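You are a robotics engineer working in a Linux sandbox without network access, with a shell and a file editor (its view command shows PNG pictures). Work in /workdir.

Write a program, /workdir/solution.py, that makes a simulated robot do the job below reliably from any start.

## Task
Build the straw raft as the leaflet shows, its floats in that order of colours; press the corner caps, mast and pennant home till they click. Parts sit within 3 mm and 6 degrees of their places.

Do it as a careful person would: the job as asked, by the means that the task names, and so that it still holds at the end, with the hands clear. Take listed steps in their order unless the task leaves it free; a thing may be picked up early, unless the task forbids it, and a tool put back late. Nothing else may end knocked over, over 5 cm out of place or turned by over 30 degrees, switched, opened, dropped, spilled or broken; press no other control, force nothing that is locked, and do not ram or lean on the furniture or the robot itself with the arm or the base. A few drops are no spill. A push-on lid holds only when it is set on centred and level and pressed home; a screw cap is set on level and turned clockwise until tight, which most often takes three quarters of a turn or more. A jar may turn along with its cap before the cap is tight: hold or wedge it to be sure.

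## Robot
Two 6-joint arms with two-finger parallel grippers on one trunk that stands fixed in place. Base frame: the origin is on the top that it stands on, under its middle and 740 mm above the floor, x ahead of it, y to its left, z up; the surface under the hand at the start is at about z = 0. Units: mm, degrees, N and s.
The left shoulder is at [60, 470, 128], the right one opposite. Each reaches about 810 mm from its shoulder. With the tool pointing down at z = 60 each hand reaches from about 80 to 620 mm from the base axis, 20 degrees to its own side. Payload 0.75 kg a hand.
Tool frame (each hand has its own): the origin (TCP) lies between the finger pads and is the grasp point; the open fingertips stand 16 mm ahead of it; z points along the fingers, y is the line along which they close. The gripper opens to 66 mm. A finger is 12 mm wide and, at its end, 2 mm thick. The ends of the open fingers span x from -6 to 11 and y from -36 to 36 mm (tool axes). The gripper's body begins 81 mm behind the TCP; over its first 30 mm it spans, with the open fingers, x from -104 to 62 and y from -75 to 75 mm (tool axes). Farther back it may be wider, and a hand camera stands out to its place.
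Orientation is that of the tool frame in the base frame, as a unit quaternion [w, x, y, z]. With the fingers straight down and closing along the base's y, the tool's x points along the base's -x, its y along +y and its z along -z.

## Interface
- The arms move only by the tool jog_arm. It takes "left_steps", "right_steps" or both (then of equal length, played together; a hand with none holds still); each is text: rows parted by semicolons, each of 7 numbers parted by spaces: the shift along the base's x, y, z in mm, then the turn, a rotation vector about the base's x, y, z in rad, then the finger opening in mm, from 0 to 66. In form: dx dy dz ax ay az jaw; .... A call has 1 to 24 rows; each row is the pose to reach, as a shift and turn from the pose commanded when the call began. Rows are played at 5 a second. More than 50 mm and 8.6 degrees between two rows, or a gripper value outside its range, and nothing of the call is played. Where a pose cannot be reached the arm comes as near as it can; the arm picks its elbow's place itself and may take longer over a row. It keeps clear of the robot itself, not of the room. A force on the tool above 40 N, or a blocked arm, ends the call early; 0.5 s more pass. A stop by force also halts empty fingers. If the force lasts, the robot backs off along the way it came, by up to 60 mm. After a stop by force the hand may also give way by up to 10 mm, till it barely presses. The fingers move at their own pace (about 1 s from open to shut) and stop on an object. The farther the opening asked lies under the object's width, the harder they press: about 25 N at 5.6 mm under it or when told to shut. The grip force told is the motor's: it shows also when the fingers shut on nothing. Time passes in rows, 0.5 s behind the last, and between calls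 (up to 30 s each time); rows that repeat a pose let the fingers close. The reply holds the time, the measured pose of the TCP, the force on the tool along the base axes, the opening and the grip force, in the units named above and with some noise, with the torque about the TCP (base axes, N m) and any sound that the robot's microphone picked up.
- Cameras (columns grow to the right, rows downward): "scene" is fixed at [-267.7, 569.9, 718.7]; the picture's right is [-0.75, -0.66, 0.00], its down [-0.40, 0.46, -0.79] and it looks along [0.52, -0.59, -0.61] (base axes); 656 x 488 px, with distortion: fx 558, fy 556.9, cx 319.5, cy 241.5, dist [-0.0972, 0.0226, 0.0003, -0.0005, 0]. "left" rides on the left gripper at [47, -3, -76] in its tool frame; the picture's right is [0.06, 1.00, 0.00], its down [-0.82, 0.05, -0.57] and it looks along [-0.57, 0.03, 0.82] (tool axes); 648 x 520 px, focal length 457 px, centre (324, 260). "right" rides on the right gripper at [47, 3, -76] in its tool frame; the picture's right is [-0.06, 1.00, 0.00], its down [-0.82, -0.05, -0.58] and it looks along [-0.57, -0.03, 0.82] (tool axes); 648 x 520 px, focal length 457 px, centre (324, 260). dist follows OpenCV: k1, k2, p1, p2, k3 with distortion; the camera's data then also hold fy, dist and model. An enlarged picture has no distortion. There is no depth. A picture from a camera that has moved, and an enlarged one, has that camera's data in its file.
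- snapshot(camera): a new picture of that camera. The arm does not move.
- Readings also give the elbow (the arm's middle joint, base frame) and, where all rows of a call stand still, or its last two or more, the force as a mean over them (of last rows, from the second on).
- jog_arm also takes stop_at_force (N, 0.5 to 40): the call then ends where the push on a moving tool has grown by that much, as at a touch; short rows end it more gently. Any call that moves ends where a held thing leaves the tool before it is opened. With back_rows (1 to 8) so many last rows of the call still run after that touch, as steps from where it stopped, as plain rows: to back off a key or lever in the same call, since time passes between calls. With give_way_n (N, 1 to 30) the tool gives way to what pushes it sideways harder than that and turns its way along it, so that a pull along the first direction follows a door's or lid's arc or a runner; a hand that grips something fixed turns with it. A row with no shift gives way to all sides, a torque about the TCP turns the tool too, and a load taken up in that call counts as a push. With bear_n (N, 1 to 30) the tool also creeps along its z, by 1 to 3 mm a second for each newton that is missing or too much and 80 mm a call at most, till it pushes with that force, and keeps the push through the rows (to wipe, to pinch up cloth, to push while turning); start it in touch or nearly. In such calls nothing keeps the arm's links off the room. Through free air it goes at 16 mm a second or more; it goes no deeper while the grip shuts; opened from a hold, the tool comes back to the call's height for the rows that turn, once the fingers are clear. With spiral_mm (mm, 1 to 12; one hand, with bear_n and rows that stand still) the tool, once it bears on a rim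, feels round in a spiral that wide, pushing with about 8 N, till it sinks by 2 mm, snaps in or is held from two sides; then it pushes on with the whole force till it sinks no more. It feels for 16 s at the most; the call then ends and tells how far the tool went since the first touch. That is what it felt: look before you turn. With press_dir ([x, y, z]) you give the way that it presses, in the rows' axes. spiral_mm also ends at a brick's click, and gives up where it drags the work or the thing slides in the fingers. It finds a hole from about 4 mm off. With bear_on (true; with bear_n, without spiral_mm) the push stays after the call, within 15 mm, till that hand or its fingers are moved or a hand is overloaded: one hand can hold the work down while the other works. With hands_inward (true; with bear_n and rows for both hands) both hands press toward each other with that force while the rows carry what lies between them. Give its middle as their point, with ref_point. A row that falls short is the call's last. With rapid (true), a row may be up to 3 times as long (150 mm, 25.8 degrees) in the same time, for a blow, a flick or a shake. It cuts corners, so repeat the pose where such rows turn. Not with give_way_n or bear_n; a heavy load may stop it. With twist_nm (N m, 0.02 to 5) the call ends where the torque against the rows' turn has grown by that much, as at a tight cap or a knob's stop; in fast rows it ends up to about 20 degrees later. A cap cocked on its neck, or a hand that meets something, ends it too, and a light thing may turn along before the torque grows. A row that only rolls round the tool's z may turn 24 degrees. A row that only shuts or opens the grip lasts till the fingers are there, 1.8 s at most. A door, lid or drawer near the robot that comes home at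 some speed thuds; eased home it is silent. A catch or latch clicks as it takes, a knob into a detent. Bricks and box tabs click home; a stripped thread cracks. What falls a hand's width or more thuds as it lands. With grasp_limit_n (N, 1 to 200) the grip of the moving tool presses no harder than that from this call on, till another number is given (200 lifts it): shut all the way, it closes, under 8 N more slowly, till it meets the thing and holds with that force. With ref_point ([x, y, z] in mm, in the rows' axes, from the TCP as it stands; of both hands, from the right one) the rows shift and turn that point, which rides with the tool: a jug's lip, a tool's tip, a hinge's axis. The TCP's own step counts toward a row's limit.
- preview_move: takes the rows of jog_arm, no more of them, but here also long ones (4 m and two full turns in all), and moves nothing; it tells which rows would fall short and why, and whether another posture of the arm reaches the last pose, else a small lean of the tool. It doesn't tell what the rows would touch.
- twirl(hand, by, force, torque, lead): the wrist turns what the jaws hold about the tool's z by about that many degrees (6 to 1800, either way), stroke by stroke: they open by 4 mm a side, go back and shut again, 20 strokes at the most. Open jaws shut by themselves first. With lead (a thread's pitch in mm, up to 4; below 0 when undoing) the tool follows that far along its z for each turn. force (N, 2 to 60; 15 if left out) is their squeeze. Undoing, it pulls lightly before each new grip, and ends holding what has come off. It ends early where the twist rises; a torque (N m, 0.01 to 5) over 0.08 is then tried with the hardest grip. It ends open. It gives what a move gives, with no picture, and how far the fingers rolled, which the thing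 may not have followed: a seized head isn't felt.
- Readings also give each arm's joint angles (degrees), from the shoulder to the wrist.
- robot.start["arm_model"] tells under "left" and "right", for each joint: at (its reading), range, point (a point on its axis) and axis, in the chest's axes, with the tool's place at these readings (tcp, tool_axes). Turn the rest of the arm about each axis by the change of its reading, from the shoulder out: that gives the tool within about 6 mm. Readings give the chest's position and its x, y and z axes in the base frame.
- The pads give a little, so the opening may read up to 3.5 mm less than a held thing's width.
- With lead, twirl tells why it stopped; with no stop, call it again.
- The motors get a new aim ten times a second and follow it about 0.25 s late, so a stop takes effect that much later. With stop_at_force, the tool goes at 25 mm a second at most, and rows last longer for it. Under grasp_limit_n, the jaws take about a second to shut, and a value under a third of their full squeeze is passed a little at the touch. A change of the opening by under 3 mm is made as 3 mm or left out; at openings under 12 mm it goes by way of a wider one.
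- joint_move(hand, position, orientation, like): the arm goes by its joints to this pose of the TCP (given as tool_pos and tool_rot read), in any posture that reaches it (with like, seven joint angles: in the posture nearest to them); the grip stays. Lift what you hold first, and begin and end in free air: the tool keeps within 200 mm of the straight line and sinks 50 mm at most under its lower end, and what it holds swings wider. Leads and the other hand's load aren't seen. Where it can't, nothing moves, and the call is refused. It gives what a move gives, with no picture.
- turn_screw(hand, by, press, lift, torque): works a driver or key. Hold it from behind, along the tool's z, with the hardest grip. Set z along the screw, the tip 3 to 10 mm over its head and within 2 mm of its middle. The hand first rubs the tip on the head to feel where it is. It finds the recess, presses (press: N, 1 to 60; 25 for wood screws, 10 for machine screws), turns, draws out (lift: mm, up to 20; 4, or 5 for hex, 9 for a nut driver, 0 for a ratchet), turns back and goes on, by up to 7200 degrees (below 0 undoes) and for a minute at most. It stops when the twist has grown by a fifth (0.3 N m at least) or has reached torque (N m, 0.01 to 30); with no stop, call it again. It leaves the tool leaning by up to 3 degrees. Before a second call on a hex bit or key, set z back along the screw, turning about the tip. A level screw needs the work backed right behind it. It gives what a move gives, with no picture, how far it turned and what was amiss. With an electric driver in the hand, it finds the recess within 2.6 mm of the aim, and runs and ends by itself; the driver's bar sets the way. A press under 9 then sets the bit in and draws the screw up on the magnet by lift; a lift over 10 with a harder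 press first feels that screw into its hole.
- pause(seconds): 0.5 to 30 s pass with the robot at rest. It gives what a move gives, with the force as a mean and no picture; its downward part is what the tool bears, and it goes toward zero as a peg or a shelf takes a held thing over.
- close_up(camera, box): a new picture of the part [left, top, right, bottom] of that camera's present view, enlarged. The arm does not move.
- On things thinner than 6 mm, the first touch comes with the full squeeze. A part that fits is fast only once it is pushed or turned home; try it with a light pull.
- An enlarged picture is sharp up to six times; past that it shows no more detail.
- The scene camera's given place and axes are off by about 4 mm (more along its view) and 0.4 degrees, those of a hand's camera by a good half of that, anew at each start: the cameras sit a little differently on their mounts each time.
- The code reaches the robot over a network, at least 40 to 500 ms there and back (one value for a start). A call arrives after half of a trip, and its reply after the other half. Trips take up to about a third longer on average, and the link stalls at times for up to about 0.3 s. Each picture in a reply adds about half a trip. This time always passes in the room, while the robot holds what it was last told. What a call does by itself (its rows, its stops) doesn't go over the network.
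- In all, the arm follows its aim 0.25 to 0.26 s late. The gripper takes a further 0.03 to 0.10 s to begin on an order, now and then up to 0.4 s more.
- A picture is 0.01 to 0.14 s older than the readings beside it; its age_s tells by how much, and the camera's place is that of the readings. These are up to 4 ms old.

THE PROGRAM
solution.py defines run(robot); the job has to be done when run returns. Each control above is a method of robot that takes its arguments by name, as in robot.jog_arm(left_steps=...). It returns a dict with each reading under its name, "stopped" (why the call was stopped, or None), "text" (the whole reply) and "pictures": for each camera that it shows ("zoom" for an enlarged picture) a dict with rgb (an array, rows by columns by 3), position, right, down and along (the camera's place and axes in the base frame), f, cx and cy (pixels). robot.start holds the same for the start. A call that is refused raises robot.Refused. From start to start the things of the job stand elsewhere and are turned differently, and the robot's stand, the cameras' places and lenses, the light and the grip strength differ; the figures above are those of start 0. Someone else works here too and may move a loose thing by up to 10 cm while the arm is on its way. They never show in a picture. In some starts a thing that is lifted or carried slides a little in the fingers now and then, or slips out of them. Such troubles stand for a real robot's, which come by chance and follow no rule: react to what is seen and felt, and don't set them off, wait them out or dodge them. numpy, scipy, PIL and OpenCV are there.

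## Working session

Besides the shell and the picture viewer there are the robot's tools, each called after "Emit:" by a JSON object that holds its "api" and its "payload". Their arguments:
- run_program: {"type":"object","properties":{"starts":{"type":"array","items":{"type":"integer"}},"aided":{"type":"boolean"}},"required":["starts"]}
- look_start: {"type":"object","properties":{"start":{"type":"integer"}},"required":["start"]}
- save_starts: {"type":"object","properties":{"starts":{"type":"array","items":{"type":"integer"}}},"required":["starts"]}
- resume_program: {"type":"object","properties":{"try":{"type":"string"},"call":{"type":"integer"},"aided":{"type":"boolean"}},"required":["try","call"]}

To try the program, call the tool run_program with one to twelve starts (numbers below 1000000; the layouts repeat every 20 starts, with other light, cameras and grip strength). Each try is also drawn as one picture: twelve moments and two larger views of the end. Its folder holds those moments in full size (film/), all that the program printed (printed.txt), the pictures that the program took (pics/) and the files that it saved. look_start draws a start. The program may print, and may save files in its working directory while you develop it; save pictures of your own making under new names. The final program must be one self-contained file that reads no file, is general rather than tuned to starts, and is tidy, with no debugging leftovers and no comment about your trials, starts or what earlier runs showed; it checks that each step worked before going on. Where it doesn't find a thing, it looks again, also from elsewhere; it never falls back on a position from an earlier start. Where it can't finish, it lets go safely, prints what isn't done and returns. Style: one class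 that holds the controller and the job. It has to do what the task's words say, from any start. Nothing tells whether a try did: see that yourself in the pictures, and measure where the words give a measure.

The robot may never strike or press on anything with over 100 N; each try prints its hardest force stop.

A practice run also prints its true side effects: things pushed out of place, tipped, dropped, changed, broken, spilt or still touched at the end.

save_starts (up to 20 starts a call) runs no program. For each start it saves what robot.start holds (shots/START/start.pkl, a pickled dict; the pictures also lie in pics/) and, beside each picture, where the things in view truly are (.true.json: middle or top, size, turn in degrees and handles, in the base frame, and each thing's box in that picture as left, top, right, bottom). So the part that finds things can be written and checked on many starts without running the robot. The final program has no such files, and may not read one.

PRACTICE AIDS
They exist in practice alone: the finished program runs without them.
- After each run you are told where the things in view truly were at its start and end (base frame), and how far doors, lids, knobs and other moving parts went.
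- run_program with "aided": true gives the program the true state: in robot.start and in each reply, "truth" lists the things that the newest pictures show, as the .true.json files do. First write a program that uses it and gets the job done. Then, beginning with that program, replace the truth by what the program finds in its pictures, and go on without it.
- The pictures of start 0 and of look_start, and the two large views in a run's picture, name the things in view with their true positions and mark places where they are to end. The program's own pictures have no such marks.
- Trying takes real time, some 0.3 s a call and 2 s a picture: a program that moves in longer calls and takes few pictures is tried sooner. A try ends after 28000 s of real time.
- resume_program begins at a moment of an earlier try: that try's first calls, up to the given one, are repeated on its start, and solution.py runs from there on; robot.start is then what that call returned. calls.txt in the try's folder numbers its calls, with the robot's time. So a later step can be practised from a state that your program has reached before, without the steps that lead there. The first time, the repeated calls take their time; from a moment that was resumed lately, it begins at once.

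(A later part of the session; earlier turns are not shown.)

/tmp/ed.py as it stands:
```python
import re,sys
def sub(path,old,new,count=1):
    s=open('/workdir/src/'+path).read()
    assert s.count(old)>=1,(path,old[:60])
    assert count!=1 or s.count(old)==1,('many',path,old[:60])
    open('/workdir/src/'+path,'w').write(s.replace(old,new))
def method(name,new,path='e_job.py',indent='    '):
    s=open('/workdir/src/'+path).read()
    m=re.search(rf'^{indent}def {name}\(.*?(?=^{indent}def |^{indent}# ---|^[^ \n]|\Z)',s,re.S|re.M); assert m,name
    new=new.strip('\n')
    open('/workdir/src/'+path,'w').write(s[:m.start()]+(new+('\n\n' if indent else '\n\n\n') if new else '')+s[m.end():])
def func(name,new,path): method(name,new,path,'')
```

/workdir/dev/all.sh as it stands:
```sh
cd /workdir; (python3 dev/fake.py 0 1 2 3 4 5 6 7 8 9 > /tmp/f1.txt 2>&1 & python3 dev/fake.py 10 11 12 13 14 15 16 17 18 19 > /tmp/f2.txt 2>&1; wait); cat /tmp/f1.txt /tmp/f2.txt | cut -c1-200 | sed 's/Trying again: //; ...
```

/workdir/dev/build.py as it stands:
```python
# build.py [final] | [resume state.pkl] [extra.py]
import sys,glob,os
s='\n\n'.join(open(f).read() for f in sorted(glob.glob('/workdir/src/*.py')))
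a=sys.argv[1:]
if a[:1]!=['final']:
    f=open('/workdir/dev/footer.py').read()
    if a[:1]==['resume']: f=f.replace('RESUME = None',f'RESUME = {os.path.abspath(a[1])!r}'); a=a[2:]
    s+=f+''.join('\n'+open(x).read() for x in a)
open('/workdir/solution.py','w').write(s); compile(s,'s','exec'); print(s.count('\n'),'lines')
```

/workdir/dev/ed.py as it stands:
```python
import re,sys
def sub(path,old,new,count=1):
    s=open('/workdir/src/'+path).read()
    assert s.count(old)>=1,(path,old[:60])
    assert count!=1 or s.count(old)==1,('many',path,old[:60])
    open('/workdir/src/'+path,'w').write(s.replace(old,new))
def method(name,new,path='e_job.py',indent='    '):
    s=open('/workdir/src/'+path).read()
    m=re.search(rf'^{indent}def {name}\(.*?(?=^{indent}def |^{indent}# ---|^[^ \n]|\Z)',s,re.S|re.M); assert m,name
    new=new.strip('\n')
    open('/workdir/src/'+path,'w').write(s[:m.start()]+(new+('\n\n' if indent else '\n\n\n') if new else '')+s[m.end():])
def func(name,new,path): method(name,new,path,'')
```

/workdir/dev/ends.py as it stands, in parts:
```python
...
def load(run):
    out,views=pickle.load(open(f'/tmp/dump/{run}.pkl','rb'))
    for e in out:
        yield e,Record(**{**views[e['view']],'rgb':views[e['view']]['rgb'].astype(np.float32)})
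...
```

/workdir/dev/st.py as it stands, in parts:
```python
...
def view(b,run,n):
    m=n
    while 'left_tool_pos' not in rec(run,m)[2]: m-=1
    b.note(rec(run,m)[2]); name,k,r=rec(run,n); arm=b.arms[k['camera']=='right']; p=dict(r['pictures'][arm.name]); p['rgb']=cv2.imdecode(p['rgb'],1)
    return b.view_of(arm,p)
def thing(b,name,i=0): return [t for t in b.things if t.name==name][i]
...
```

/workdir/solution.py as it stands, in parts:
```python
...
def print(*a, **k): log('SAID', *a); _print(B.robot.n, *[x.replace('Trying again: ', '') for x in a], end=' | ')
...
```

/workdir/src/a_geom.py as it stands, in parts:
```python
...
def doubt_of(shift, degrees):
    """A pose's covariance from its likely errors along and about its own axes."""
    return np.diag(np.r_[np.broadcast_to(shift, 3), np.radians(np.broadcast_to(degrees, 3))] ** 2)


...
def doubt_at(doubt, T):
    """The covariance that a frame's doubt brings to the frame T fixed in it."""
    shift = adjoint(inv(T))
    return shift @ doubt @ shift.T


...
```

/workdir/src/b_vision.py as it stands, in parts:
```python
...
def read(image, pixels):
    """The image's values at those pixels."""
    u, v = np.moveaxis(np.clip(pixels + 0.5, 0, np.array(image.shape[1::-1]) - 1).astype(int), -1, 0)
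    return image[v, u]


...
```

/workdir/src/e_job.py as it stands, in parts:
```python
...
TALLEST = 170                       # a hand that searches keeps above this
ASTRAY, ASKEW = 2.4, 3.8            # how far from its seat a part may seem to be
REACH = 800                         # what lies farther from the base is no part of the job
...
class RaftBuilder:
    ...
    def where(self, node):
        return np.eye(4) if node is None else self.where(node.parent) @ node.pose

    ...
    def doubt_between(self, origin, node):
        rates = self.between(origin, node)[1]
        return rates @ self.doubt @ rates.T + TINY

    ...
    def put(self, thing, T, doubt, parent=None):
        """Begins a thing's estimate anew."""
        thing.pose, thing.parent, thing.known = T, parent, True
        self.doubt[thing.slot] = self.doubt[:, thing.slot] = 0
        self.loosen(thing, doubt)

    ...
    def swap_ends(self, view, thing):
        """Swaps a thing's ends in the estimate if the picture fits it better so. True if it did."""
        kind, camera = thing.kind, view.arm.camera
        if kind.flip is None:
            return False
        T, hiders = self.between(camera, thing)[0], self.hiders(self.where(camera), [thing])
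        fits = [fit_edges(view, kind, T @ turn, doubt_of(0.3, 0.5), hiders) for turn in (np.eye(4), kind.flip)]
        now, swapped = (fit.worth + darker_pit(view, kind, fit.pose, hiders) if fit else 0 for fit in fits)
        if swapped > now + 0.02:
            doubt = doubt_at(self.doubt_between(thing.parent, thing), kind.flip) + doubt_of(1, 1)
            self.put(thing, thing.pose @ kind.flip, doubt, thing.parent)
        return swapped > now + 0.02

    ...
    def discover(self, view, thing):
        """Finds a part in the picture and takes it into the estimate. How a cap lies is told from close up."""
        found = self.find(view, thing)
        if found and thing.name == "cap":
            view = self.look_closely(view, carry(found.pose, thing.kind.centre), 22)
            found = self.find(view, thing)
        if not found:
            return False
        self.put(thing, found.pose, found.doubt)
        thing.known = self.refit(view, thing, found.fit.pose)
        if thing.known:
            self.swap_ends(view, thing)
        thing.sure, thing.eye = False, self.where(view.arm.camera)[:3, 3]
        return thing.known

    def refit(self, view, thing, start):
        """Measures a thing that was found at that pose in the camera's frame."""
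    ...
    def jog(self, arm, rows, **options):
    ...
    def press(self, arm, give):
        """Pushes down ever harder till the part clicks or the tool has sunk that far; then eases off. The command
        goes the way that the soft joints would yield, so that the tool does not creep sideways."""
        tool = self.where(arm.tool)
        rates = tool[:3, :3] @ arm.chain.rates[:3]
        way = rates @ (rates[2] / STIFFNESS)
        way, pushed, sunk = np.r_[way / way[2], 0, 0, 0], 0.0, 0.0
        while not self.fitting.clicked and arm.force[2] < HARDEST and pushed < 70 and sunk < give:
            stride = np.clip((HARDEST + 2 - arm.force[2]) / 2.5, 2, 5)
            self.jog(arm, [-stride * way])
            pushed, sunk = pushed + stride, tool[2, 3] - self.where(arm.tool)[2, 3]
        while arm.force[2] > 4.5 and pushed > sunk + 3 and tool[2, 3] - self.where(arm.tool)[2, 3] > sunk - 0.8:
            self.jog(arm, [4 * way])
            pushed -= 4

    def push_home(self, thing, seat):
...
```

View /workdir/dev/o.png

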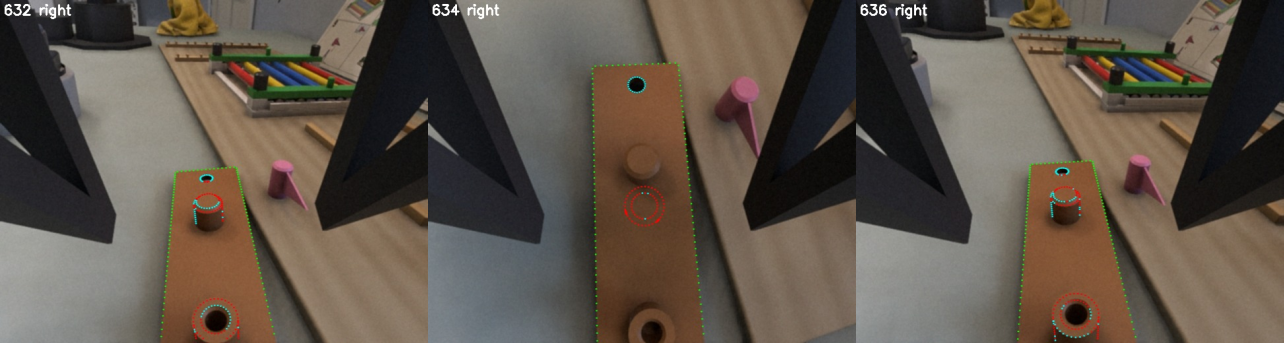

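```bash
cd /workdir && python3 - <<'E'
exec(open('dev/ed.py').read())
sub('e_job.py','''        if swapped > now + 0.02:
            doubt = doubt_at(self.doubt_between(thing.parent, thing), kind.flip) + doubt_of(1, 1)
            self.put(thing, thing.pose @ kind.flip, doubt, thing.parent)
        return swapped > now + 0.02''','''        if swapped < now + (0.12 if thing.sure else 0.02):
            return False
        doubt = doubt_at(self.doubt_between(thing.parent, thing), kind.flip) + doubt_of(1, 1)
        self.put(thing, thing.pose @ kind.flip, doubt, thing.parent)
        return True''')
sub('e_job.py','''        if thing.known:
            self.swap_ends(view, thing)
        thing.sure, thing.eye = False, self.where(view.arm.camera)[:3, 3]
''','''        thing.sure, thing.eye = False, self.where(view.arm.camera)[:3, 3]
        if thing.known:
            self.swap_ends(view, thing)
''')
sub('e_job.py','''        while arm.force[2] > 4.5 and pushed > sunk + 3 and tool[2, 3] - self.where(arm.tool)[2, 3] > sunk - 0.8:
            self.jog(arm, [4 * way])
            pushed -= 4
''','''        while arm.force[2] > 4.5 and pushed > sunk + 3:
            self.jog(arm, [4 * way])
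            pushed -= 4
            if arm.force[2] < 9 and tool[2, 3] - self.where(arm.tool)[2, 3] < sunk - 0.8:
                break
''')
sub('e_job.py','ASTRAY, ASKEW = 2.4, 3.8 ','ASTRAY, ASKEW = 2.4, 3.3 ')
E
time bash dev/all.sh
```

```text
== 0: cpu 18 robot 840 calls 664 pics 106 bar r lean 30 ODD w8 k0; cap l lean 30 ODD w16 k2; deck r lean 15 ODD w16.3 k0
== 1: cpu 19 robot 858 calls 669 pics 106 
== 2: cpu 25 robot 919 calls 710 pics 109 cap l lean 50 VIA [125. 218. 8.] z0; cap l lean 25 ODD w16 k3; deck r lean 30 ODD w16.3 k0
== 3: cpu 17 robot 825 calls 657 pics 106 bar r lean 30 ODD w8 k0; deck r lean 15 ODD w16.3 k0
== 4: cpu 17 robot 843 calls 674 pics 106 bar r lean 30 ODD w8 k0; deck r lean 15 ODD w16.3 k0
== 5: cpu 21 robot 868 calls 697 pics 109 bar l lean 30 ODD w8 k0; cap r lean 50 VIA [ 172. -191. 17.] z0; deck r lean 0 ODD w16.3 k0
== 6: cpu 19 robot 828 calls 660 pics 106 cap l lean 50 ODD w16 k7; deck r lean 0 ODD w16.3 k0
== 7: cpu 17 robot 852 calls 678 pics 106 bar r lean 30 ODD w8 k0; deck r lean 15 ODD w16.3 k0
== 8: cpu 17 robot 867 calls 686 pics 106 bar r lean 30 ODD w8 k0
== 9: cpu 17 robot 875 calls 686 pics 106 bar r lean 30 ODD w8 k0; deck r lean 15 ODD w16.3 k0
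== 10: cpu 18 robot 868 calls 682 pics 106 bar r lean 30 ODD w8 k0; cap l lean 20 ODD w16 k2
== 11: cpu 20 robot 874 calls 684 pics 106 deck r lean 30 ODD w16.3 k0
== 12: cpu 18 robot 859 calls 681 pics 106 bar r lean 30 ODD w8 k0; deck r lean 15 ODD w16.3 k0
== 13: cpu 19 robot 842 calls 666 pics 106 cap l lean 30 ODD w16 k7; deck r lean 30 ODD w16.3 k0
== 14: cpu 17 robot 810 calls 653 pics 106 bar l lean 30 ODD w8 k0
== 15: cpu 17 robot 851 calls 671 pics 106 bar r lean 30 ODD w8 k0; deck r lean 15 ODD w16.3 k0
== 16: cpu 18 robot 816 calls 659 pics 106 deck r lean 0 ODD w16.3 k0
== 17: cpu 17 robot 816 calls 658 pics 106 bar l lean 30 ODD w8 k0; deck r lean 15 ODD w16.3 k0
== 18: cpu 17 robot 865 calls 687 pics 106 deck r lean 30 ODD w16.3 k0
== 19: cpu 17 robot 846 calls 661 pics 106 bar r lean 16 ODD w8 k0
real	3m15.208s
user	6m15.671s
sys	0m4.520s
```

```bash
cd /workdir && python3 dev/build.py
```

```text
2012 lines
```

Emit:
{"api": "run_program", "payload": {"starts": [44,69,80,81,82,83,86,88,90,91]}}

```text
start 44: the program ran to its end; ended at 888 s after 852 calls; force stops 0; side effects: none; picture: runs/026_start44/film.png
truly, at the start (base frame, mm): red float middle [295.0, 250.0, 23.0], turned -90.0 degrees; yellow float middle [381.0, 250.0, 23.0], turned -90.0 degrees; blue float middle [252.0, 250.0, 23.0], turned -90.0 degrees; blue float middle [424.0, 250.0, 23.0], turned -90.0 degrees; yellow float middle [467.0, 250.0, 23.0], turned -90.0 degrees; red float middle [338.0, 250.0, 23.0], turned -90.0 degrees; green clamp bar middle [385.0, -155.0, 27.0], turned -90.0 degrees; green clamp bar middle [364.0, -418.0, 10.0], turned -73.0 degrees; brown deck middle [385.0, -268.0, 28.0], turned 0.0 degrees; orange life ring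 middle [39.0, -154.0, 6.0], turned 60.0 degrees; striped sail middle [435.0, -330.0, 54.0], turned 0.0 degrees; black corner cap middle [157.0, -161.0, 9.0], turned -39.0 degrees; black corner cap middle [190.0, 12.0, 9.0], turned 87.0 degrees; black corner cap middle [425.0, -216.0, 18.0], turned 27.0 degrees; purple mast middle [340.0, -335.0, 84.0], turned -90.0 degrees; pink pennant middle [250.0, -255.0, 21.0], turned -90.0 degrees
truly, at the end (base frame, mm): red float middle [315.0, 1.0, 23.0], turned -90.0 degrees; yellow float middle [341.0, 0.0, 23.0], turned -89.0 degrees; blue float middle [367.0, 1.0, 23.0], turned -90.0 degrees; blue float middle [393.0, 1.0, 23.0], turned -90.0 degrees; yellow float middle [420.0, 1.0, 23.0], turned -90.0 degrees; red float middle [445.0, 1.0, 23.0], turned -89.0 degrees; green clamp bar middle [381.0, -91.0, 40.0], turned -90.0 degrees; green clamp bar middle [379.0, 91.0, 40.0], turned -90.0 degrees; brown deck middle [379.0, -1.0, 49.0], turned -90.0 degrees; orange life ring middle [379.0, 43.0, 49.0], turned 68.0 degrees; striped sail middle [380.0, -26.0, 125.0], turned 91.0 degrees; black corner cap middle [294.0, -91.0, 47.0], turned -42.0 degrees; black corner cap middle [467.0, 92.0, 47.0], turned 119.0 degrees; black corner cap middle [468.0, -90.0, 47.0], turned 58.0 degrees; black corner cap middle [293.0, 91.0, 47.0], turned 10.0 degrees; purple mast middle [380.0, -26.0, 119.0], turned -29.0 degrees
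852 The raft is built. | cpu 54

start 69: the program ran to its end; ended at 1104 s after 1006 calls; force stops 0; side effects: none; picture: runs/026_start69/film.png
truly, at the start (base frame, mm): red float middle [295.0, 250.0, 23.0], turned -90.0 degrees; yellow float middle [381.0, 250.0, 23.0], turned -90.0 degrees; blue float middle [252.0, 250.0, 23.0], turned -90.0 degrees; blue float middle [424.0, 250.0, 23.0], turned -90.0 degrees; yellow float middle [467.0, 250.0, 23.0], turned -90.0 degrees; red float middle [338.0, 250.0, 23.0], turned -90.0 degrees; green clamp bar middle [284.0, -152.0, 24.0], turned -98.0 degrees; green clamp bar middle [311.0, -428.0, 10.0], turned -125.0 degrees; brown deck middle [385.0, -268.0, 28.0], turned 0.0 degrees; orange life ring middle [237.0, -48.0, 15.0], turned 89.0 degrees; striped sail middle [435.0, -330.0, 54.0], turned 0.0 degrees; black corner cap middle [229.0, 106.0, 18.0], turned 61.0 degrees; black corner cap middle [148.0, -147.0, 9.0], turned -58.0 degrees; black corner cap middle [210.0, 42.0, 9.0], turned 164.0 degrees; black corner cap middle [510.0, -19.0, 8.0], turned 97.0 degrees; purple mast middle [340.0, -335.0, 84.0], turned -90.0 degrees
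truly, at the end (base frame, mm): red float middle [314.0, 0.0, 23.0], turned -90.0 degrees; yellow float middle [341.0, 1.0, 23.0], turned -90.0 degrees; blue float middle [393.0, 2.0, 23.0], turned -90.0 degrees; blue float middle [366.0, 2.0, 23.0], turned -90.0 degrees; yellow float middle [419.0, 1.0, 23.0], turned -90.0 degrees; red float middle [444.0, 2.0, 23.0], turned -90.0 degrees; green clamp bar middle [379.0, -91.0, 40.0], turned -90.0 degrees; green clamp bar middle [379.0, 91.0, 40.0], turned -90.0 degrees; brown deck middle [379.0, 0.0, 49.0], turned -90.0 degrees; orange life ring middle [378.0, 44.0, 49.0], turned 108.0 degrees; striped sail middle [378.0, -25.0, 125.0], turned 88.0 degrees; black corner cap middle [292.0, 92.0, 47.0], turned 54.0 degrees; black corner cap middle [293.0, -90.0, 47.0], turned -74.0 degrees; black corner cap middle [466.0, 92.0, 47.0], turned 158.0 degrees; black corner cap middle [467.0, -90.0, 47.0], turned -114.0 degrees; purple mast middle [379.0, -25.0, 119.0], turned -24.0 degrees
337 the bar is no longer where it was. | 1006 The raft is built. | cpu 76

start 80: the program ran to its end; ended at 1015 s after 930 calls; force stops 0; side effects: none; picture: runs/026_start80/film.png
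truly, at the start (base frame, mm): red float middle [295.0, 250.0, 23.0], turned -90.0 degrees; yellow float middle [381.0, 250.0, 23.0], turned -90.0 degrees; blue float middle [252.0, 250.0, 23.0], turned -90.0 degrees; blue float middle [424.0, 250.0, 23.0], turned -90.0 degrees; yellow float middle [467.0, 250.0, 23.0], turned -90.0 degrees; red float middle [338.0, 250.0, 23.0], turned -90.0 degrees; green clamp bar middle [182.0, -287.0, 10.0], turned -166.0 degrees; green clamp bar middle [421.0, -190.0, 27.0], turned -97.0 degrees; brown deck middle [385.0, -268.0, 28.0], turned 0.0 degrees; orange life ring middle [125.0, -70.0, 6.0], turned -23.0 degrees; striped sail middle [435.0, -330.0, 54.0], turned 0.0 degrees; black corner cap middle [186.0, 242.0, 9.0], turned 176.0 degrees; black corner cap middle [204.0, 123.0, 8.0], turned -88.0 degrees; black corner cap middle [242.0, -308.0, 18.0], turned -47.0 degrees; black corner cap middle [156.0, 180.0, 9.0], turned 8.0 degrees; purple mast middle [340.0, -335.0, 84.0], turned -90.0 degrees
truly, at the end (base frame, mm): red float middle [314.0, 3.0, 23.0], turned -89.0 degrees; yellow float middle [340.0, 4.0, 23.0], turned -89.0 degrees; blue float middle [392.0, 4.0, 23.0], turned -89.0 degrees; blue float middle [366.0, 4.0, 23.0], turned -89.0 degrees; yellow float middle [418.0, 4.0, 23.0], turned 91.0 degrees; red float middle [443.0, 5.0, 23.0], turned -89.0 degrees; green clamp bar middle [379.0, -88.0, 40.0], turned 91.0 degrees; green clamp bar middle [377.0, 95.0, 40.0], turned -89.0 degrees; brown deck middle [377.0, 3.0, 49.0], turned -89.0 degrees; orange life ring middle [376.0, 48.0, 49.0], turned 70.0 degrees; striped sail middle [377.0, -22.0, 125.0], turned 91.0 degrees; black corner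 cap middle [290.0, 93.0, 47.0], turned 177.0 degrees; black corner cap middle [467.0, -87.0, 47.0], turned -29.0 degrees; black corner cap middle [293.0, -89.0, 47.0], turned -23.0 degrees; black corner cap middle [464.0, 95.0, 47.0], turned 25.0 degrees; purple mast middle [378.0, -22.0, 119.0], turned 102.0 degrees
424 the cap was not gripped. | 426 the cap is no longer where it was. | 850 the sail sits 2.8 mm and 2 degrees off. | 930 The raft is built. | cpu 58

start 81: the program ran to its end; ended at 956 s after 887 calls; force stops 0; side effects: none; picture: runs/026_start81/film.png
truly, at the start (base frame, mm): red float middle [195.0, 250.0, 23.0], turned -90.0 degrees; yellow float middle [281.0, 250.0, 23.0], turned -90.0 degrees; blue float middle [152.0, 250.0, 23.0], turned -90.0 degrees; blue float middle [324.0, 250.0, 23.0], turned -90.0 degrees; yellow float middle [367.0, 250.0, 23.0], turned -90.0 degrees; red float middle [238.0, 250.0, 23.0], turned -90.0 degrees; green clamp bar middle [125.0, -172.0, 19.0], turned -92.0 degrees; green clamp bar middle [285.0, -205.0, 27.0], turned -90.0 degrees; brown deck middle [300.0, -429.0, 11.0], turned 19.0 degrees; orange life ring middle [77.0, 133.0, 6.0], turned 166.0 degrees; striped sail middle [335.0, -330.0, 54.0], turned 0.0 degrees; black corner cap middle [97.0, -225.0, 9.0], turned 32.0 degrees; black corner cap middle [63.0, -284.0, 9.0], turned 131.0 degrees; black corner cap middle [66.0, -134.0, 9.0], turned 127.0 degrees; black corner cap middle [156.0, -317.0, 18.0], turned -167.0 degrees; purple mast middle [240.0, -335.0, 84.0], turned -90.0 degrees
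truly, at the end (base frame, mm): red float middle [344.0, 0.0, 23.0], turned -90.0 degrees; yellow float middle [318.0, 1.0, 23.0], turned -90.0 degrees; blue float middle [292.0, 1.0, 23.0], turned -90.0 degrees; blue float middle [265.0, 1.0, 23.0], turned -90.0 degrees; yellow float middle [240.0, 2.0, 23.0], turned -90.0 degrees; red float middle [214.0, 1.0, 23.0], turned -90.0 degrees; green clamp bar middle [279.0, 91.0, 40.0], turned -90.0 degrees; green clamp bar middle [278.0, -91.0, 40.0], turned -90.0 degrees; brown deck middle [278.0, -1.0, 49.0], turned -90.0 degrees; orange life ring middle [277.0, 43.0, 49.0], turned 178.0 degrees; striped sail middle [277.0, -26.0, 125.0], turned 92.0 degrees; black corner cap middle [192.0, 92.0, 47.0], turned 22.0 degrees; black corner cap middle [365.0, -91.0, 47.0], turned 81.0 degrees; black corner cap middle [366.0, 91.0, 47.0], turned 95.0 degrees; black corner cap middle [191.0, -90.0, 47.0], turned -123.0 degrees; purple mast middle [277.0, -26.0, 119.0], turned 128.0 degrees
411 the cap is no longer where it was. | 887 The raft is built. | cpu 60

start 82: the program ran to its end; ended at 1329 s after 958 calls; force stops 0; side effects: none; picture: runs/026_start82/film.png
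truly, at the start (base frame, mm): red float middle [295.0, 350.0, 23.0], turned -90.0 degrees; yellow float middle [381.0, 350.0, 23.0], turned -90.0 degrees; blue float middle [252.0, 350.0, 23.0], turned -90.0 degrees; blue float middle [424.0, 350.0, 23.0], turned -90.0 degrees; yellow float middle [467.0, 350.0, 23.0], turned -90.0 degrees; red float middle [338.0, 350.0, 23.0], turned -90.0 degrees; green clamp bar middle [385.0, -55.0, 27.0], turned -90.0 degrees; green clamp bar middle [385.0, -105.0, 27.0], turned -90.0 degrees; brown deck middle [385.0, -168.0, 28.0], turned 0.0 degrees; orange life ring middle [372.0, -328.0, 6.0], turned 179.0 degrees; striped sail middle [435.0, -230.0, 54.0], turned 0.0 degrees; black corner cap middle [194.0, 352.0, 9.0], turned -159.0 degrees; black corner cap middle [195.0, 44.0, 8.0], turned 83.0 degrees; black corner cap middle [190.0, -148.0, 9.0], turned -33.0 degrees; black corner cap middle [242.0, -231.0, 18.0], turned 65.0 degrees; purple mast middle [340.0, -235.0, 84.0], turned -90.0 degrees
truly, at the end (base frame, mm): red float middle [314.0, 98.0, 23.0], turned -91.0 degrees; yellow float middle [418.0, 97.0, 23.0], turned 89.0 degrees; blue float middle [392.0, 97.0, 23.0], turned -91.0 degrees; blue float middle [366.0, 98.0, 23.0], turned -91.0 degrees; yellow float middle [340.0, 98.0, 23.0], turned -91.0 degrees; red float middle [444.0, 96.0, 23.0], turned -91.0 degrees; green clamp bar middle [380.0, 187.0, 40.0], turned 89.0 degrees; green clamp bar middle [376.0, 5.0, 40.0], turned -91.0 degrees; brown deck middle [377.0, 95.0, 49.0], turned -91.0 degrees; orange life ring middle [377.0, 139.0, 49.0], turned 110.0 degrees; striped sail middle [377.0, 70.0, 125.0], turned 87.0 degrees; black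 corner cap middle [464.0, 4.0, 47.0], turned 132.0 degrees; black corner cap middle [293.0, 189.0, 47.0], turned -16.0 degrees; black corner cap middle [467.0, 186.0, 47.0], turned 19.0 degrees; black corner cap middle [290.0, 7.0, 47.0], turned 67.0 degrees; purple mast middle [377.0, 70.0, 119.0], turned -109.0 degrees
958 The raft is built. | cpu 71

start 83: the program ran to its end; ended at 1048 s after 943 calls; force stops 0; side effects: none; picture: runs/026_start83/film.png
truly, at the start (base frame, mm): red float middle [295.0, 250.0, 23.0], turned -90.0 degrees; yellow float middle [381.0, 250.0, 23.0], turned -90.0 degrees; blue float middle [252.0, 250.0, 23.0], turned -90.0 degrees; blue float middle [424.0, 250.0, 23.0], turned -90.0 degrees; yellow float middle [467.0, 250.0, 23.0], turned -90.0 degrees; red float middle [338.0, 250.0, 23.0], turned -90.0 degrees; green clamp bar middle [197.0, -240.0, 10.0], turned -4.0 degrees; green clamp bar middle [311.0, -412.0, 10.0], turned -98.0 degrees; brown deck middle [385.0, -268.0, 28.0], turned 0.0 degrees; orange life ring middle [550.0, -319.0, 6.0], turned -25.0 degrees; striped sail middle [435.0, -330.0, 54.0], turned 0.0 degrees; black corner cap middle [184.0, -32.0, 9.0], turned 111.0 degrees; black corner cap middle [248.0, -110.0, 18.0], turned 54.0 degrees; black corner cap middle [158.0, -108.0, 9.0], turned 6.0 degrees; black corner cap middle [256.0, -314.0, 18.0], turned 177.0 degrees; purple mast middle [340.0, -335.0, 84.0], turned -90.0 degrees
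truly, at the end (base frame, mm): red float middle [314.0, 0.0, 23.0], turned -90.0 degrees; yellow float middle [340.0, -1.0, 23.0], turned -91.0 degrees; blue float middle [392.0, 0.0, 23.0], turned -90.0 degrees; blue float middle [366.0, 0.0, 23.0], turned -90.0 degrees; yellow float middle [418.0, 0.0, 23.0], turned -90.0 degrees; red float middle [444.0, 0.0, 23.0], turned -91.0 degrees; green clamp bar middle [378.0, -92.0, 40.0], turned -90.0 degrees; green clamp bar middle [379.0, 90.0, 40.0], turned -90.0 degrees; brown deck middle [378.0, -1.0, 49.0], turned -90.0 degrees; orange life ring middle [378.0, 43.0, 49.0], turned -57.0 degrees; striped sail middle [377.0, -26.0, 125.0], turned 89.0 degrees; black corner cap middle [293.0, 91.0, 47.0], turned 122.0 degrees; black corner cap middle [291.0, -91.0, 47.0], turned 78.0 degrees; black corner cap middle [467.0, 90.0, 47.0], turned 38.0 degrees; black corner cap middle [465.0, -92.0, 47.0], turned -174.0 degrees; purple mast middle [378.0, -26.0, 119.0], turned 129.0 degrees
864 the sail sits 0.9 mm and 3 degrees off. | 943 The raft is built. | cpu 47

start 86: the program ran to its end; ended at 1189 s after 878 calls; force stops 0; side effects: none; picture: runs/026_start86/film.png
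truly, at the start (base frame, mm): red float middle [195.0, 250.0, 23.0], turned -90.0 degrees; yellow float middle [281.0, 250.0, 23.0], turned -90.0 degrees; blue float middle [152.0, 250.0, 23.0], turned -90.0 degrees; blue float middle [324.0, 250.0, 23.0], turned -90.0 degrees; yellow float middle [367.0, 250.0, 23.0], turned -90.0 degrees; red float middle [238.0, 250.0, 23.0], turned -90.0 degrees; green clamp bar middle [285.0, -155.0, 27.0], turned -90.0 degrees; green clamp bar middle [285.0, -205.0, 27.0], turned -90.0 degrees; brown deck middle [285.0, -268.0, 28.0], turned 0.0 degrees; orange life ring middle [440.0, -275.0, 6.0], turned 70.0 degrees; striped sail middle [335.0, -330.0, 54.0], turned 0.0 degrees; black corner cap middle [49.0, -187.0, 9.0], turned 135.0 degrees; black corner cap middle [110.0, 136.0, 8.0], turned 92.0 degrees; black corner cap middle [155.0, -117.0, 18.0], turned 30.0 degrees; black corner cap middle [412.0, 92.0, 9.0], turned -84.0 degrees; purple mast middle [240.0, -335.0, 84.0], turned -90.0 degrees
truly, at the end (base frame, mm): red float middle [341.0, 2.0, 23.0], turned -91.0 degrees; yellow float middle [316.0, 1.0, 23.0], turned 89.0 degrees; blue float middle [290.0, 3.0, 23.0], turned -91.0 degrees; blue float middle [264.0, 3.0, 23.0], turned -91.0 degrees; yellow float middle [238.0, 4.0, 23.0], turned -91.0 degrees; red float middle [212.0, 4.0, 23.0], turned -91.0 degrees; green clamp bar middle [276.0, -89.0, 40.0], turned -91.0 degrees; green clamp bar middle [278.0, 93.0, 40.0], turned 89.0 degrees; brown deck middle [276.0, 2.0, 49.0], turned -91.0 degrees; orange life ring middle [277.0, 46.0, 49.0], turned 66.0 degrees; striped sail middle [276.0, -23.0, 125.0], turned 90.0 degrees; black corner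 cap middle [362.0, -90.0, 47.0], turned 118.0 degrees; black corner cap middle [365.0, 92.0, 47.0], turned -156.0 degrees; black corner cap middle [188.0, -87.0, 47.0], turned 42.0 degrees; black corner cap middle [191.0, 95.0, 47.0], turned 51.0 degrees; purple mast middle [276.0, -23.0, 119.0], turned 142.0 degrees
601 the cap has not clicked. | 811 the sail sits 0.4 mm and 8 degrees off. | 878 The raft is built. | cpu 53

start 88: the program ran to its end; ended at 1242 s after 979 calls; force stops 0; side effects: none; picture: runs/026_start88/film.png
truly, at the start (base frame, mm): red float middle [295.0, 250.0, 23.0], turned -90.0 degrees; yellow float middle [381.0, 250.0, 23.0], turned -90.0 degrees; blue float middle [252.0, 250.0, 23.0], turned -90.0 degrees; blue float middle [424.0, 250.0, 23.0], turned -90.0 degrees; yellow float middle [467.0, 250.0, 23.0], turned -90.0 degrees; red float middle [338.0, 250.0, 23.0], turned -90.0 degrees; green clamp bar middle [385.0, -155.0, 27.0], turned -90.0 degrees; green clamp bar middle [521.0, -268.0, 20.0], turned 96.0 degrees; brown deck middle [386.0, -417.0, 11.0], turned -8.0 degrees; orange life ring middle [151.0, -46.0, 6.0], turned 63.0 degrees; striped sail middle [435.0, -330.0, 54.0], turned 0.0 degrees; black corner cap middle [512.0, 147.0, 9.0], turned 54.0 degrees; black corner cap middle [200.0, 193.0, 9.0], turned -24.0 degrees; black corner cap middle [211.0, -306.0, 9.0], turned -147.0 degrees; black corner cap middle [518.0, -2.0, 9.0], turned -2.0 degrees; purple mast middle [340.0, -335.0, 84.0], turned -90.0 degrees
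truly, at the end (base frame, mm): red float middle [315.0, 2.0, 23.0], turned -90.0 degrees; yellow float middle [341.0, 2.0, 23.0], turned -90.0 degrees; blue float middle [393.0, 2.0, 23.0], turned -90.0 degrees; blue float middle [367.0, 2.0, 23.0], turned -90.0 degrees; yellow float middle [419.0, 1.0, 23.0], turned 90.0 degrees; red float middle [444.0, 3.0, 23.0], turned -90.0 degrees; green clamp bar middle [380.0, 92.0, 40.0], turned -90.0 degrees; green clamp bar middle [380.0, -90.0, 40.0], turned 90.0 degrees; brown deck middle [379.0, 0.0, 49.0], turned -90.0 degrees; orange life ring middle [379.0, 44.0, 49.0], turned 120.0 degrees; striped sail middle [380.0, -24.0, 125.0], turned 88.0 degrees; black corner cap middle [466.0, 93.0, 47.0], turned 31.0 degrees; black corner cap middle [292.0, 92.0, 47.0], turned -14.0 degrees; black corner cap middle [467.0, -89.0, 47.0], turned -143.0 degrees; black corner cap middle [293.0, -90.0, 47.0], turned -61.0 degrees; purple mast middle [380.0, -25.0, 119.0], turned -20.0 degrees
826 the mast was not gripped. | 979 The raft is built. | cpu 60

start 90: the program ran to its end; ended at 1204 s after 932 calls; force stops 0; side effects: none; picture: runs/026_start90/film.png
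truly, at the start (base frame, mm): red float middle [295.0, 250.0, 23.0], turned -90.0 degrees; yellow float middle [381.0, 250.0, 23.0], turned -90.0 degrees; blue float middle [252.0, 250.0, 23.0], turned -90.0 degrees; blue float middle [424.0, 250.0, 23.0], turned -90.0 degrees; yellow float middle [467.0, 250.0, 23.0], turned -90.0 degrees; red float middle [338.0, 250.0, 23.0], turned -90.0 degrees; green clamp bar middle [385.0, -155.0, 27.0], turned -90.0 degrees; green clamp bar middle [385.0, -205.0, 27.0], turned -90.0 degrees; brown deck middle [199.0, -316.0, 18.0], turned -1.0 degrees; orange life ring middle [121.0, -72.0, 6.0], turned -139.0 degrees; striped sail middle [435.0, -330.0, 54.0], turned 0.0 degrees; black corner cap middle [207.0, -226.0, 9.0], turned 133.0 degrees; black corner cap middle [188.0, 201.0, 9.0], turned -123.0 degrees; black corner cap middle [505.0, 39.0, 9.0], turned -101.0 degrees; purple mast middle [340.0, -335.0, 84.0], turned -90.0 degrees; pink pennant middle [250.0, -254.0, 21.0], turned -90.0 degrees
truly, at the end (base frame, mm): red float middle [314.0, 1.0, 23.0], turned -90.0 degrees; yellow float middle [341.0, 0.0, 23.0], turned -90.0 degrees; blue float middle [367.0, 1.0, 23.0], turned -90.0 degrees; blue float middle [393.0, 1.0, 23.0], turned -90.0 degrees; yellow float middle [419.0, 0.0, 23.0], turned -90.0 degrees; red float middle [445.0, 0.0, 23.0], turned -90.0 degrees; green clamp bar middle [379.0, 91.0, 40.0], turned -90.0 degrees; green clamp bar middle [379.0, -91.0, 40.0], turned -90.0 degrees; brown deck middle [379.0, -1.0, 49.0], turned -90.0 degrees; orange life ring middle [379.0, 43.0, 49.0], turned -39.0 degrees; striped sail middle [380.0, -27.0, 125.0], turned 89.0 degrees; black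 corner cap middle [293.0, -91.0, 47.0], turned 170.0 degrees; black corner cap middle [467.0, -91.0, 47.0], turned -136.0 degrees; black corner cap middle [293.0, 91.0, 47.0], turned -119.0 degrees; black corner cap middle [467.0, 91.0, 47.0], turned -117.0 degrees; purple mast middle [379.0, -26.0, 119.0], turned 106.0 degrees
862 the sail sits 0.6 mm and 4 degrees off. | 932 The raft is built. | cpu 59

start 91: the program ran to its end; ended at 948 s after 875 calls; force stops 0; side effects: none; picture: runs/026_start91/film.png
truly, at the start (base frame, mm): red float middle [295.0, 350.0, 23.0], turned -90.0 degrees; yellow float middle [381.0, 350.0, 23.0], turned -90.0 degrees; blue float middle [252.0, 350.0, 23.0], turned -90.0 degrees; blue float middle [424.0, 350.0, 23.0], turned -90.0 degrees; yellow float middle [467.0, 350.0, 23.0], turned -90.0 degrees; red float middle [338.0, 350.0, 23.0], turned -90.0 degrees; green clamp bar middle [385.0, -55.0, 27.0], turned -90.0 degrees; green clamp bar middle [396.0, -131.0, 27.0], turned 67.0 degrees; brown deck middle [276.0, -305.0, 11.0], turned -7.0 degrees; orange life ring middle [97.0, -187.0, 6.0], turned 163.0 degrees; striped sail middle [435.0, -230.0, 54.0], turned 0.0 degrees; black corner cap middle [518.0, 294.0, 9.0], turned -91.0 degrees; black corner cap middle [517.0, 193.0, 9.0], turned 179.0 degrees; black corner cap middle [212.0, -53.0, 9.0], turned 144.0 degrees; black corner cap middle [170.0, -125.0, 9.0], turned 129.0 degrees; purple mast middle [340.0, -235.0, 84.0], turned -90.0 degrees
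truly, at the end (base frame, mm): red float middle [443.0, 102.0, 23.0], turned -89.0 degrees; yellow float middle [417.0, 102.0, 23.0], turned -89.0 degrees; blue float middle [391.0, 101.0, 23.0], turned -89.0 degrees; blue float middle [365.0, 101.0, 23.0], turned -89.0 degrees; yellow float middle [339.0, 101.0, 23.0], turned -90.0 degrees; red float middle [312.0, 101.0, 23.0], turned -89.0 degrees; green clamp bar middle [376.0, 191.0, 40.0], turned 91.0 degrees; green clamp bar middle [378.0, 9.0, 40.0], turned 91.0 degrees; brown deck middle [377.0, 100.0, 49.0], turned -89.0 degrees; orange life ring middle [376.0, 143.0, 49.0], turned -123.0 degrees; striped sail middle [376.0, 75.0, 125.0], turned 88.0 degrees; black corner cap middle [466.0, 10.0, 47.0], turned -110.0 degrees; black corner cap middle [290.0, 191.0, 47.0], turned -47.0 degrees; black corner cap middle [464.0, 192.0, 47.0], turned 139.0 degrees; black corner cap middle [292.0, 9.0, 47.0], turned 128.0 degrees; purple mast middle [377.0, 75.0, 119.0], turned -41.0 degrees
875 The raft is built. | cpu 46
```

```bash
cd /workdir && ls runs | tail -11 | tr '\n' ' ' && for r in runs/026*; do echo -n "$r: "; grep REVIEW $r/log.txt | tail -1 | sed 's/.*REVIEW//' | cut -c1-230; done; for r in runs/026*; do echo -n "$(grep -c 'heard: snap' $r/log.txt) "; done; ls runs/026_start80/film | tr '\n' ' '
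```

```text
025_start79 026_start44 026_start69 026_start80 026_start81 026_start82 026_start83 026_start86 026_start88 026_start90 026_start91 runs/026_start44:  red 1.8/0.4 yel 1.2/0.0 blu 1.0/0.2 blu 1.3/0.3 yel 0.6/0.3 red 0.8/0.2 bar 0.8/0.3 bar 1.0/0.3 cap 0.3/0.5 cap 0.4/0.2 cap 0.4/0.3 cap 0.6/0.4 dec 0.8/0.5 rin 1.9/0.6 mas 1.7/0.4 sai 0.7/1.8 pen 0.6/1.1
runs/026_start69:  red 0.6/0.1 yel 1.0/0.1 blu 1.2/0.1 blu 1.1/0.1 yel 0.5/0.1 red 0.4/0.2 bar 0.6/0.4 bar 0.4/0.3 cap 0.7/0.7 cap 0.7/0.3 cap 0.7/0.5 cap 0.7/0.0 dec 0.9/0.4 rin 0.6/0.3 mas 0.5/0.5 sai 0.3/2.2 pen 0.2/0.3
runs/026_start80:  red 0.9/0.3 yel 0.8/0.2 blu 0.7/0.3 blu 0.8/0.7 yel 1.2/0.2 red 0.8/0.1 bar 0.6/0.2 bar 0.9/0.2 cap 0.2/0.3 cap 0.5/0.1 cap 0.6/0.8 cap 0.2/0.5 dec 0.6/0.3 rin 0.7/0.1 mas 1.2/1.1 sai 1.5/0.8 pen 1.4/0.8
runs/026_start81:  red 0.9/0.1 yel 1.1/1.5 blu 0.7/0.1 blu 0.7/0.1 yel 1.3/0.0 red 0.9/0.2 bar 0.3/0.5 bar 0.4/0.3 cap 0.6/0.3 cap 0.4/0.4 cap 0.6/0.3 cap 0.4/0.2 dec 1.0/0.4 rin 1.1/0.4 mas 0.5/0.3 sai 1.1/2.3 pen 0.5/1.9
runs/026_start82:  red 0.3/0.1 yel 0.8/0.1 blu 0.9/0.3 blu 1.0/0.3 yel 1.0/0.0 red 0.9/0.2 bar 0.8/0.0 bar 0.9/0.2 cap 0.5/0.3 cap 0.4/0.3 cap 0.2/0.5 cap 0.2/0.4 dec 0.9/0.6 rin 0.9/1.1 mas 1.1/0.6 sai 0.2/2.2 pen 0.3/1.0
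runs/026_start83:  red 0.2/0.2 yel 0.9/0.1 blu 1.0/0.0 blu 0.6/0.2 yel 1.1/0.1 red 0.4/0.1 bar 0.7/0.1 bar 0.7/0.3 cap 0.3/0.2 cap 0.3/0.2 cap 0.3/0.1 cap 0.1/0.3 dec 0.4/0.3 rin 0.9/0.5 mas 1.1/1.2 sai 0.5/0.9 pen 1.1/1.4
runs/026_start86:  red 1.0/0.4 yel 1.6/0.3 blu 0.7/0.2 blu 1.1/0.3 yel 0.7/0.2 red 0.6/0.3 bar 0.8/0.1 bar 0.6/0.1 cap 0.7/0.6 cap 0.5/0.2 cap 0.5/0.4 cap 0.4/0.6 dec 0.7/0.4 rin 1.4/0.2 mas 1.0/0.1 sai 0.6/0.5 pen 0.6/0.2
runs/026_start88:  red 0.6/0.2 yel 0.7/0.0 blu 0.9/0.5 blu 0.7/0.2 yel 1.0/0.2 red 1.1/0.1 bar 0.3/0.4 bar 0.6/0.1 cap 0.6/0.5 cap 0.2/0.3 cap 0.5/0.4 cap 0.4/0.2 dec 0.8/0.6 rin 1.5/1.9 mas 0.8/0.8 sai 0.8/2.5 pen 0.1/0.6
runs/026_start90:  red 0.8/0.1 yel 0.6/0.1 blu 1.0/0.6 blu 1.0/0.2 yel 0.6/0.3 red 0.4/0.2 bar 0.6/0.4 bar 0.7/0.0 cap 0.4/0.2 cap 0.5/0.2 cap 0.4/0.4 cap 0.5/0.3 dec 0.8/0.6 rin 1.0/0.6 mas 0.7/0.7 sai 0.6/0.5 pen 0.2/0.4
runs/026_start91:  red 0.8/0.1 yel 0.7/0.3 blu 0.7/0.2 blu 0.8/0.1 yel 1.1/0.3 red 0.8/0.1 bar 0.5/0.2 bar 0.6/0.1 cap 0.6/0.4 cap 0.5/0.3 cap 0.9/0.0 cap 0.5/0.7 dec 0.7/0.3 rin 1.0/0.4 mas 1.3/0.2 sai 1.1/2.4 pen 0.5/2.7
6 6 6 6 6 6 6 6 6 6 00_0s.png 01_41s.png 02_83s.png 03_121s.png 04_173s.png 05_241s.png 06_368s.png 07_507s.png 08_658s.png 09_769s.png 10_898s.png 11_1015s.png 
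```

View /workdir/runs/026_start80/film.png

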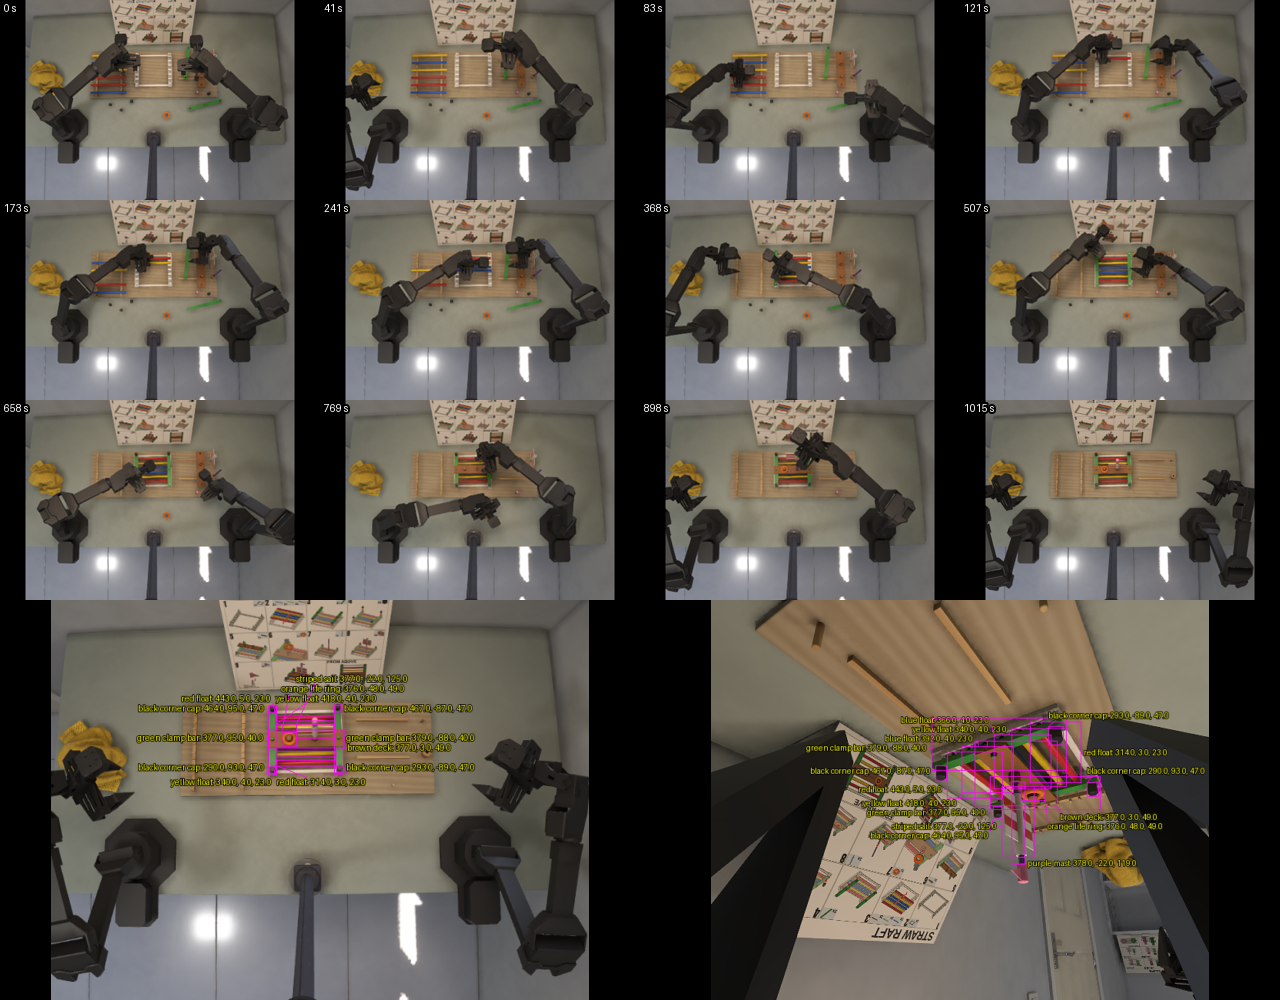

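```bash
cd /workdir
awk 'length>120 {print FILENAME":"FNR": "$0}' src/*.py; python3 dev/build.py final; python3 -m pyflakes solution.py 2>&1 | head; python3 - <<'E'
import ast,re,collections
s=open('/workdir/solution.py').read(); t=ast.parse(s)
names=[n.name for n in ast.walk(t) if isinstance(n,ast.FunctionDef)]+[x.id for n in t.body if isinstance(n,ast.Assign) for y in n.targets for x in ast.walk(y) if isinstance(x,ast.Name)]+[a.asname or a.name for n in t.body if isinstance(n,(ast.Import,ast.ImportFrom)) for a in n.names]
print('used once:',[n for n in names if len(re.findall(r'\b'+n+r'\b',s))<2])
for f in ast.walk(t):
    if isinstance(f,ast.FunctionDef):
        st={x.id for x in ast.walk(f) if isinstance(x,ast.Name) and isinstance(x.ctx,ast.Store)}|{a.arg for a in f.args.args}
        ld={x.id for x in ast.walk(f) if isinstance(x,ast.Name) and isinstance(x.ctx,ast.Load)}
        if st-ld-{'_'}: print(f.name,st-ld-{'_'})
E
```

```text
src/b_vision.py:238:     hole, face = (np.percentile(read(view.rgb, project(view, ring)).sum(1), rank) for ring, rank in zip(rings, (30, 50)))
src/c_kit.py:180:     [seat_of("ring", "deck", (-45.6, 0.4, 11.6), 16)],      # a little against the way that the mast's press draws the deck
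src/d_arm.py:23: FINGERS = {1: (FINGER, FINGER_ROOT), -1: (block(carry(MIRROR, FINGER.solids[0].corners), 1.5), moved(MIRROR, FINGER_ROOT))}
src/e_job.py:300:         second = not thing.sure and angle(self.where(view.arm.camera)[:3, 3] - middle, thing.eye - middle) > thing.kind.aside
src/e_job.py:580:         return np.array([[self.grip_costs(arm, T, kind.twins, kind.grips @ knack.skew, kind.widths + knack.gap, 40, maps)
src/e_job.py:801:             self.sight(eyes if thing.kind.rolls > 5 else eyes[:1], thing, seat, [doubt / 4 for doubt in self.slips(thing)])
1891 lines
python3.13: No module named pyflakes
used once: ['__init__']
refresh {'self'}
fingers {'arm', 'self'}
posture {'self'}
tools {'self'}
hand_points {'self'}
arm_points {'self'}
slips {'self'}
settlings {'self'}
```

```bash
cd /workdir && ls shots | tr '\n' ' '; python3 - <<'E'
import json,glob
f=sorted(glob.glob('/workdir/shots/0/pics/*.true.json'))[0]; d=json.load(open(f)); print(f,type(d)); print(json.dumps(d)[:700])
E
```

```text
0 1 10 11 12 13 14 15 16 17 18 19 2 3 4 5 6 7 8 9 /workdir/shots/0/pics/000_left.true.json <class 'dict'>
{"time_s": 0.0, "things": [{"name": "red float", "centre": [295.0, 250.0, 23.0], "size": [200.0, 12.0, 12.0], "yaw": -90.0, "tilt": 0, "foot_top_z": [17.0, 29.0], "box": [383, 0, 648, 39]}, {"name": "yellow float", "centre": [381.0, 250.0, 23.0], "size": [200.0, 12.0, 12.0], "yaw": -90.0, "tilt": 0, "foot_top_z": [17.0, 29.0], "box": [363, 138, 648, 182]}, {"name": "blue float", "centre": [252.0, 250.0, 23.0], "size": [200.0, 12.0, 12.0], "yaw": -90.0, "tilt": 0, "foot_top_z": [17.0, 29.0]}, {"name": "blue float", "centre": [424.0, 250.0, 23.0], "size": [200.0, 12.0, 12.0], "yaw": -90.0, "tilt": 0, "foot_top_z": [17.0, 29.0], "box": [355, 198, 631, 225]}, {"name": "yellow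 float", "centre": [
```

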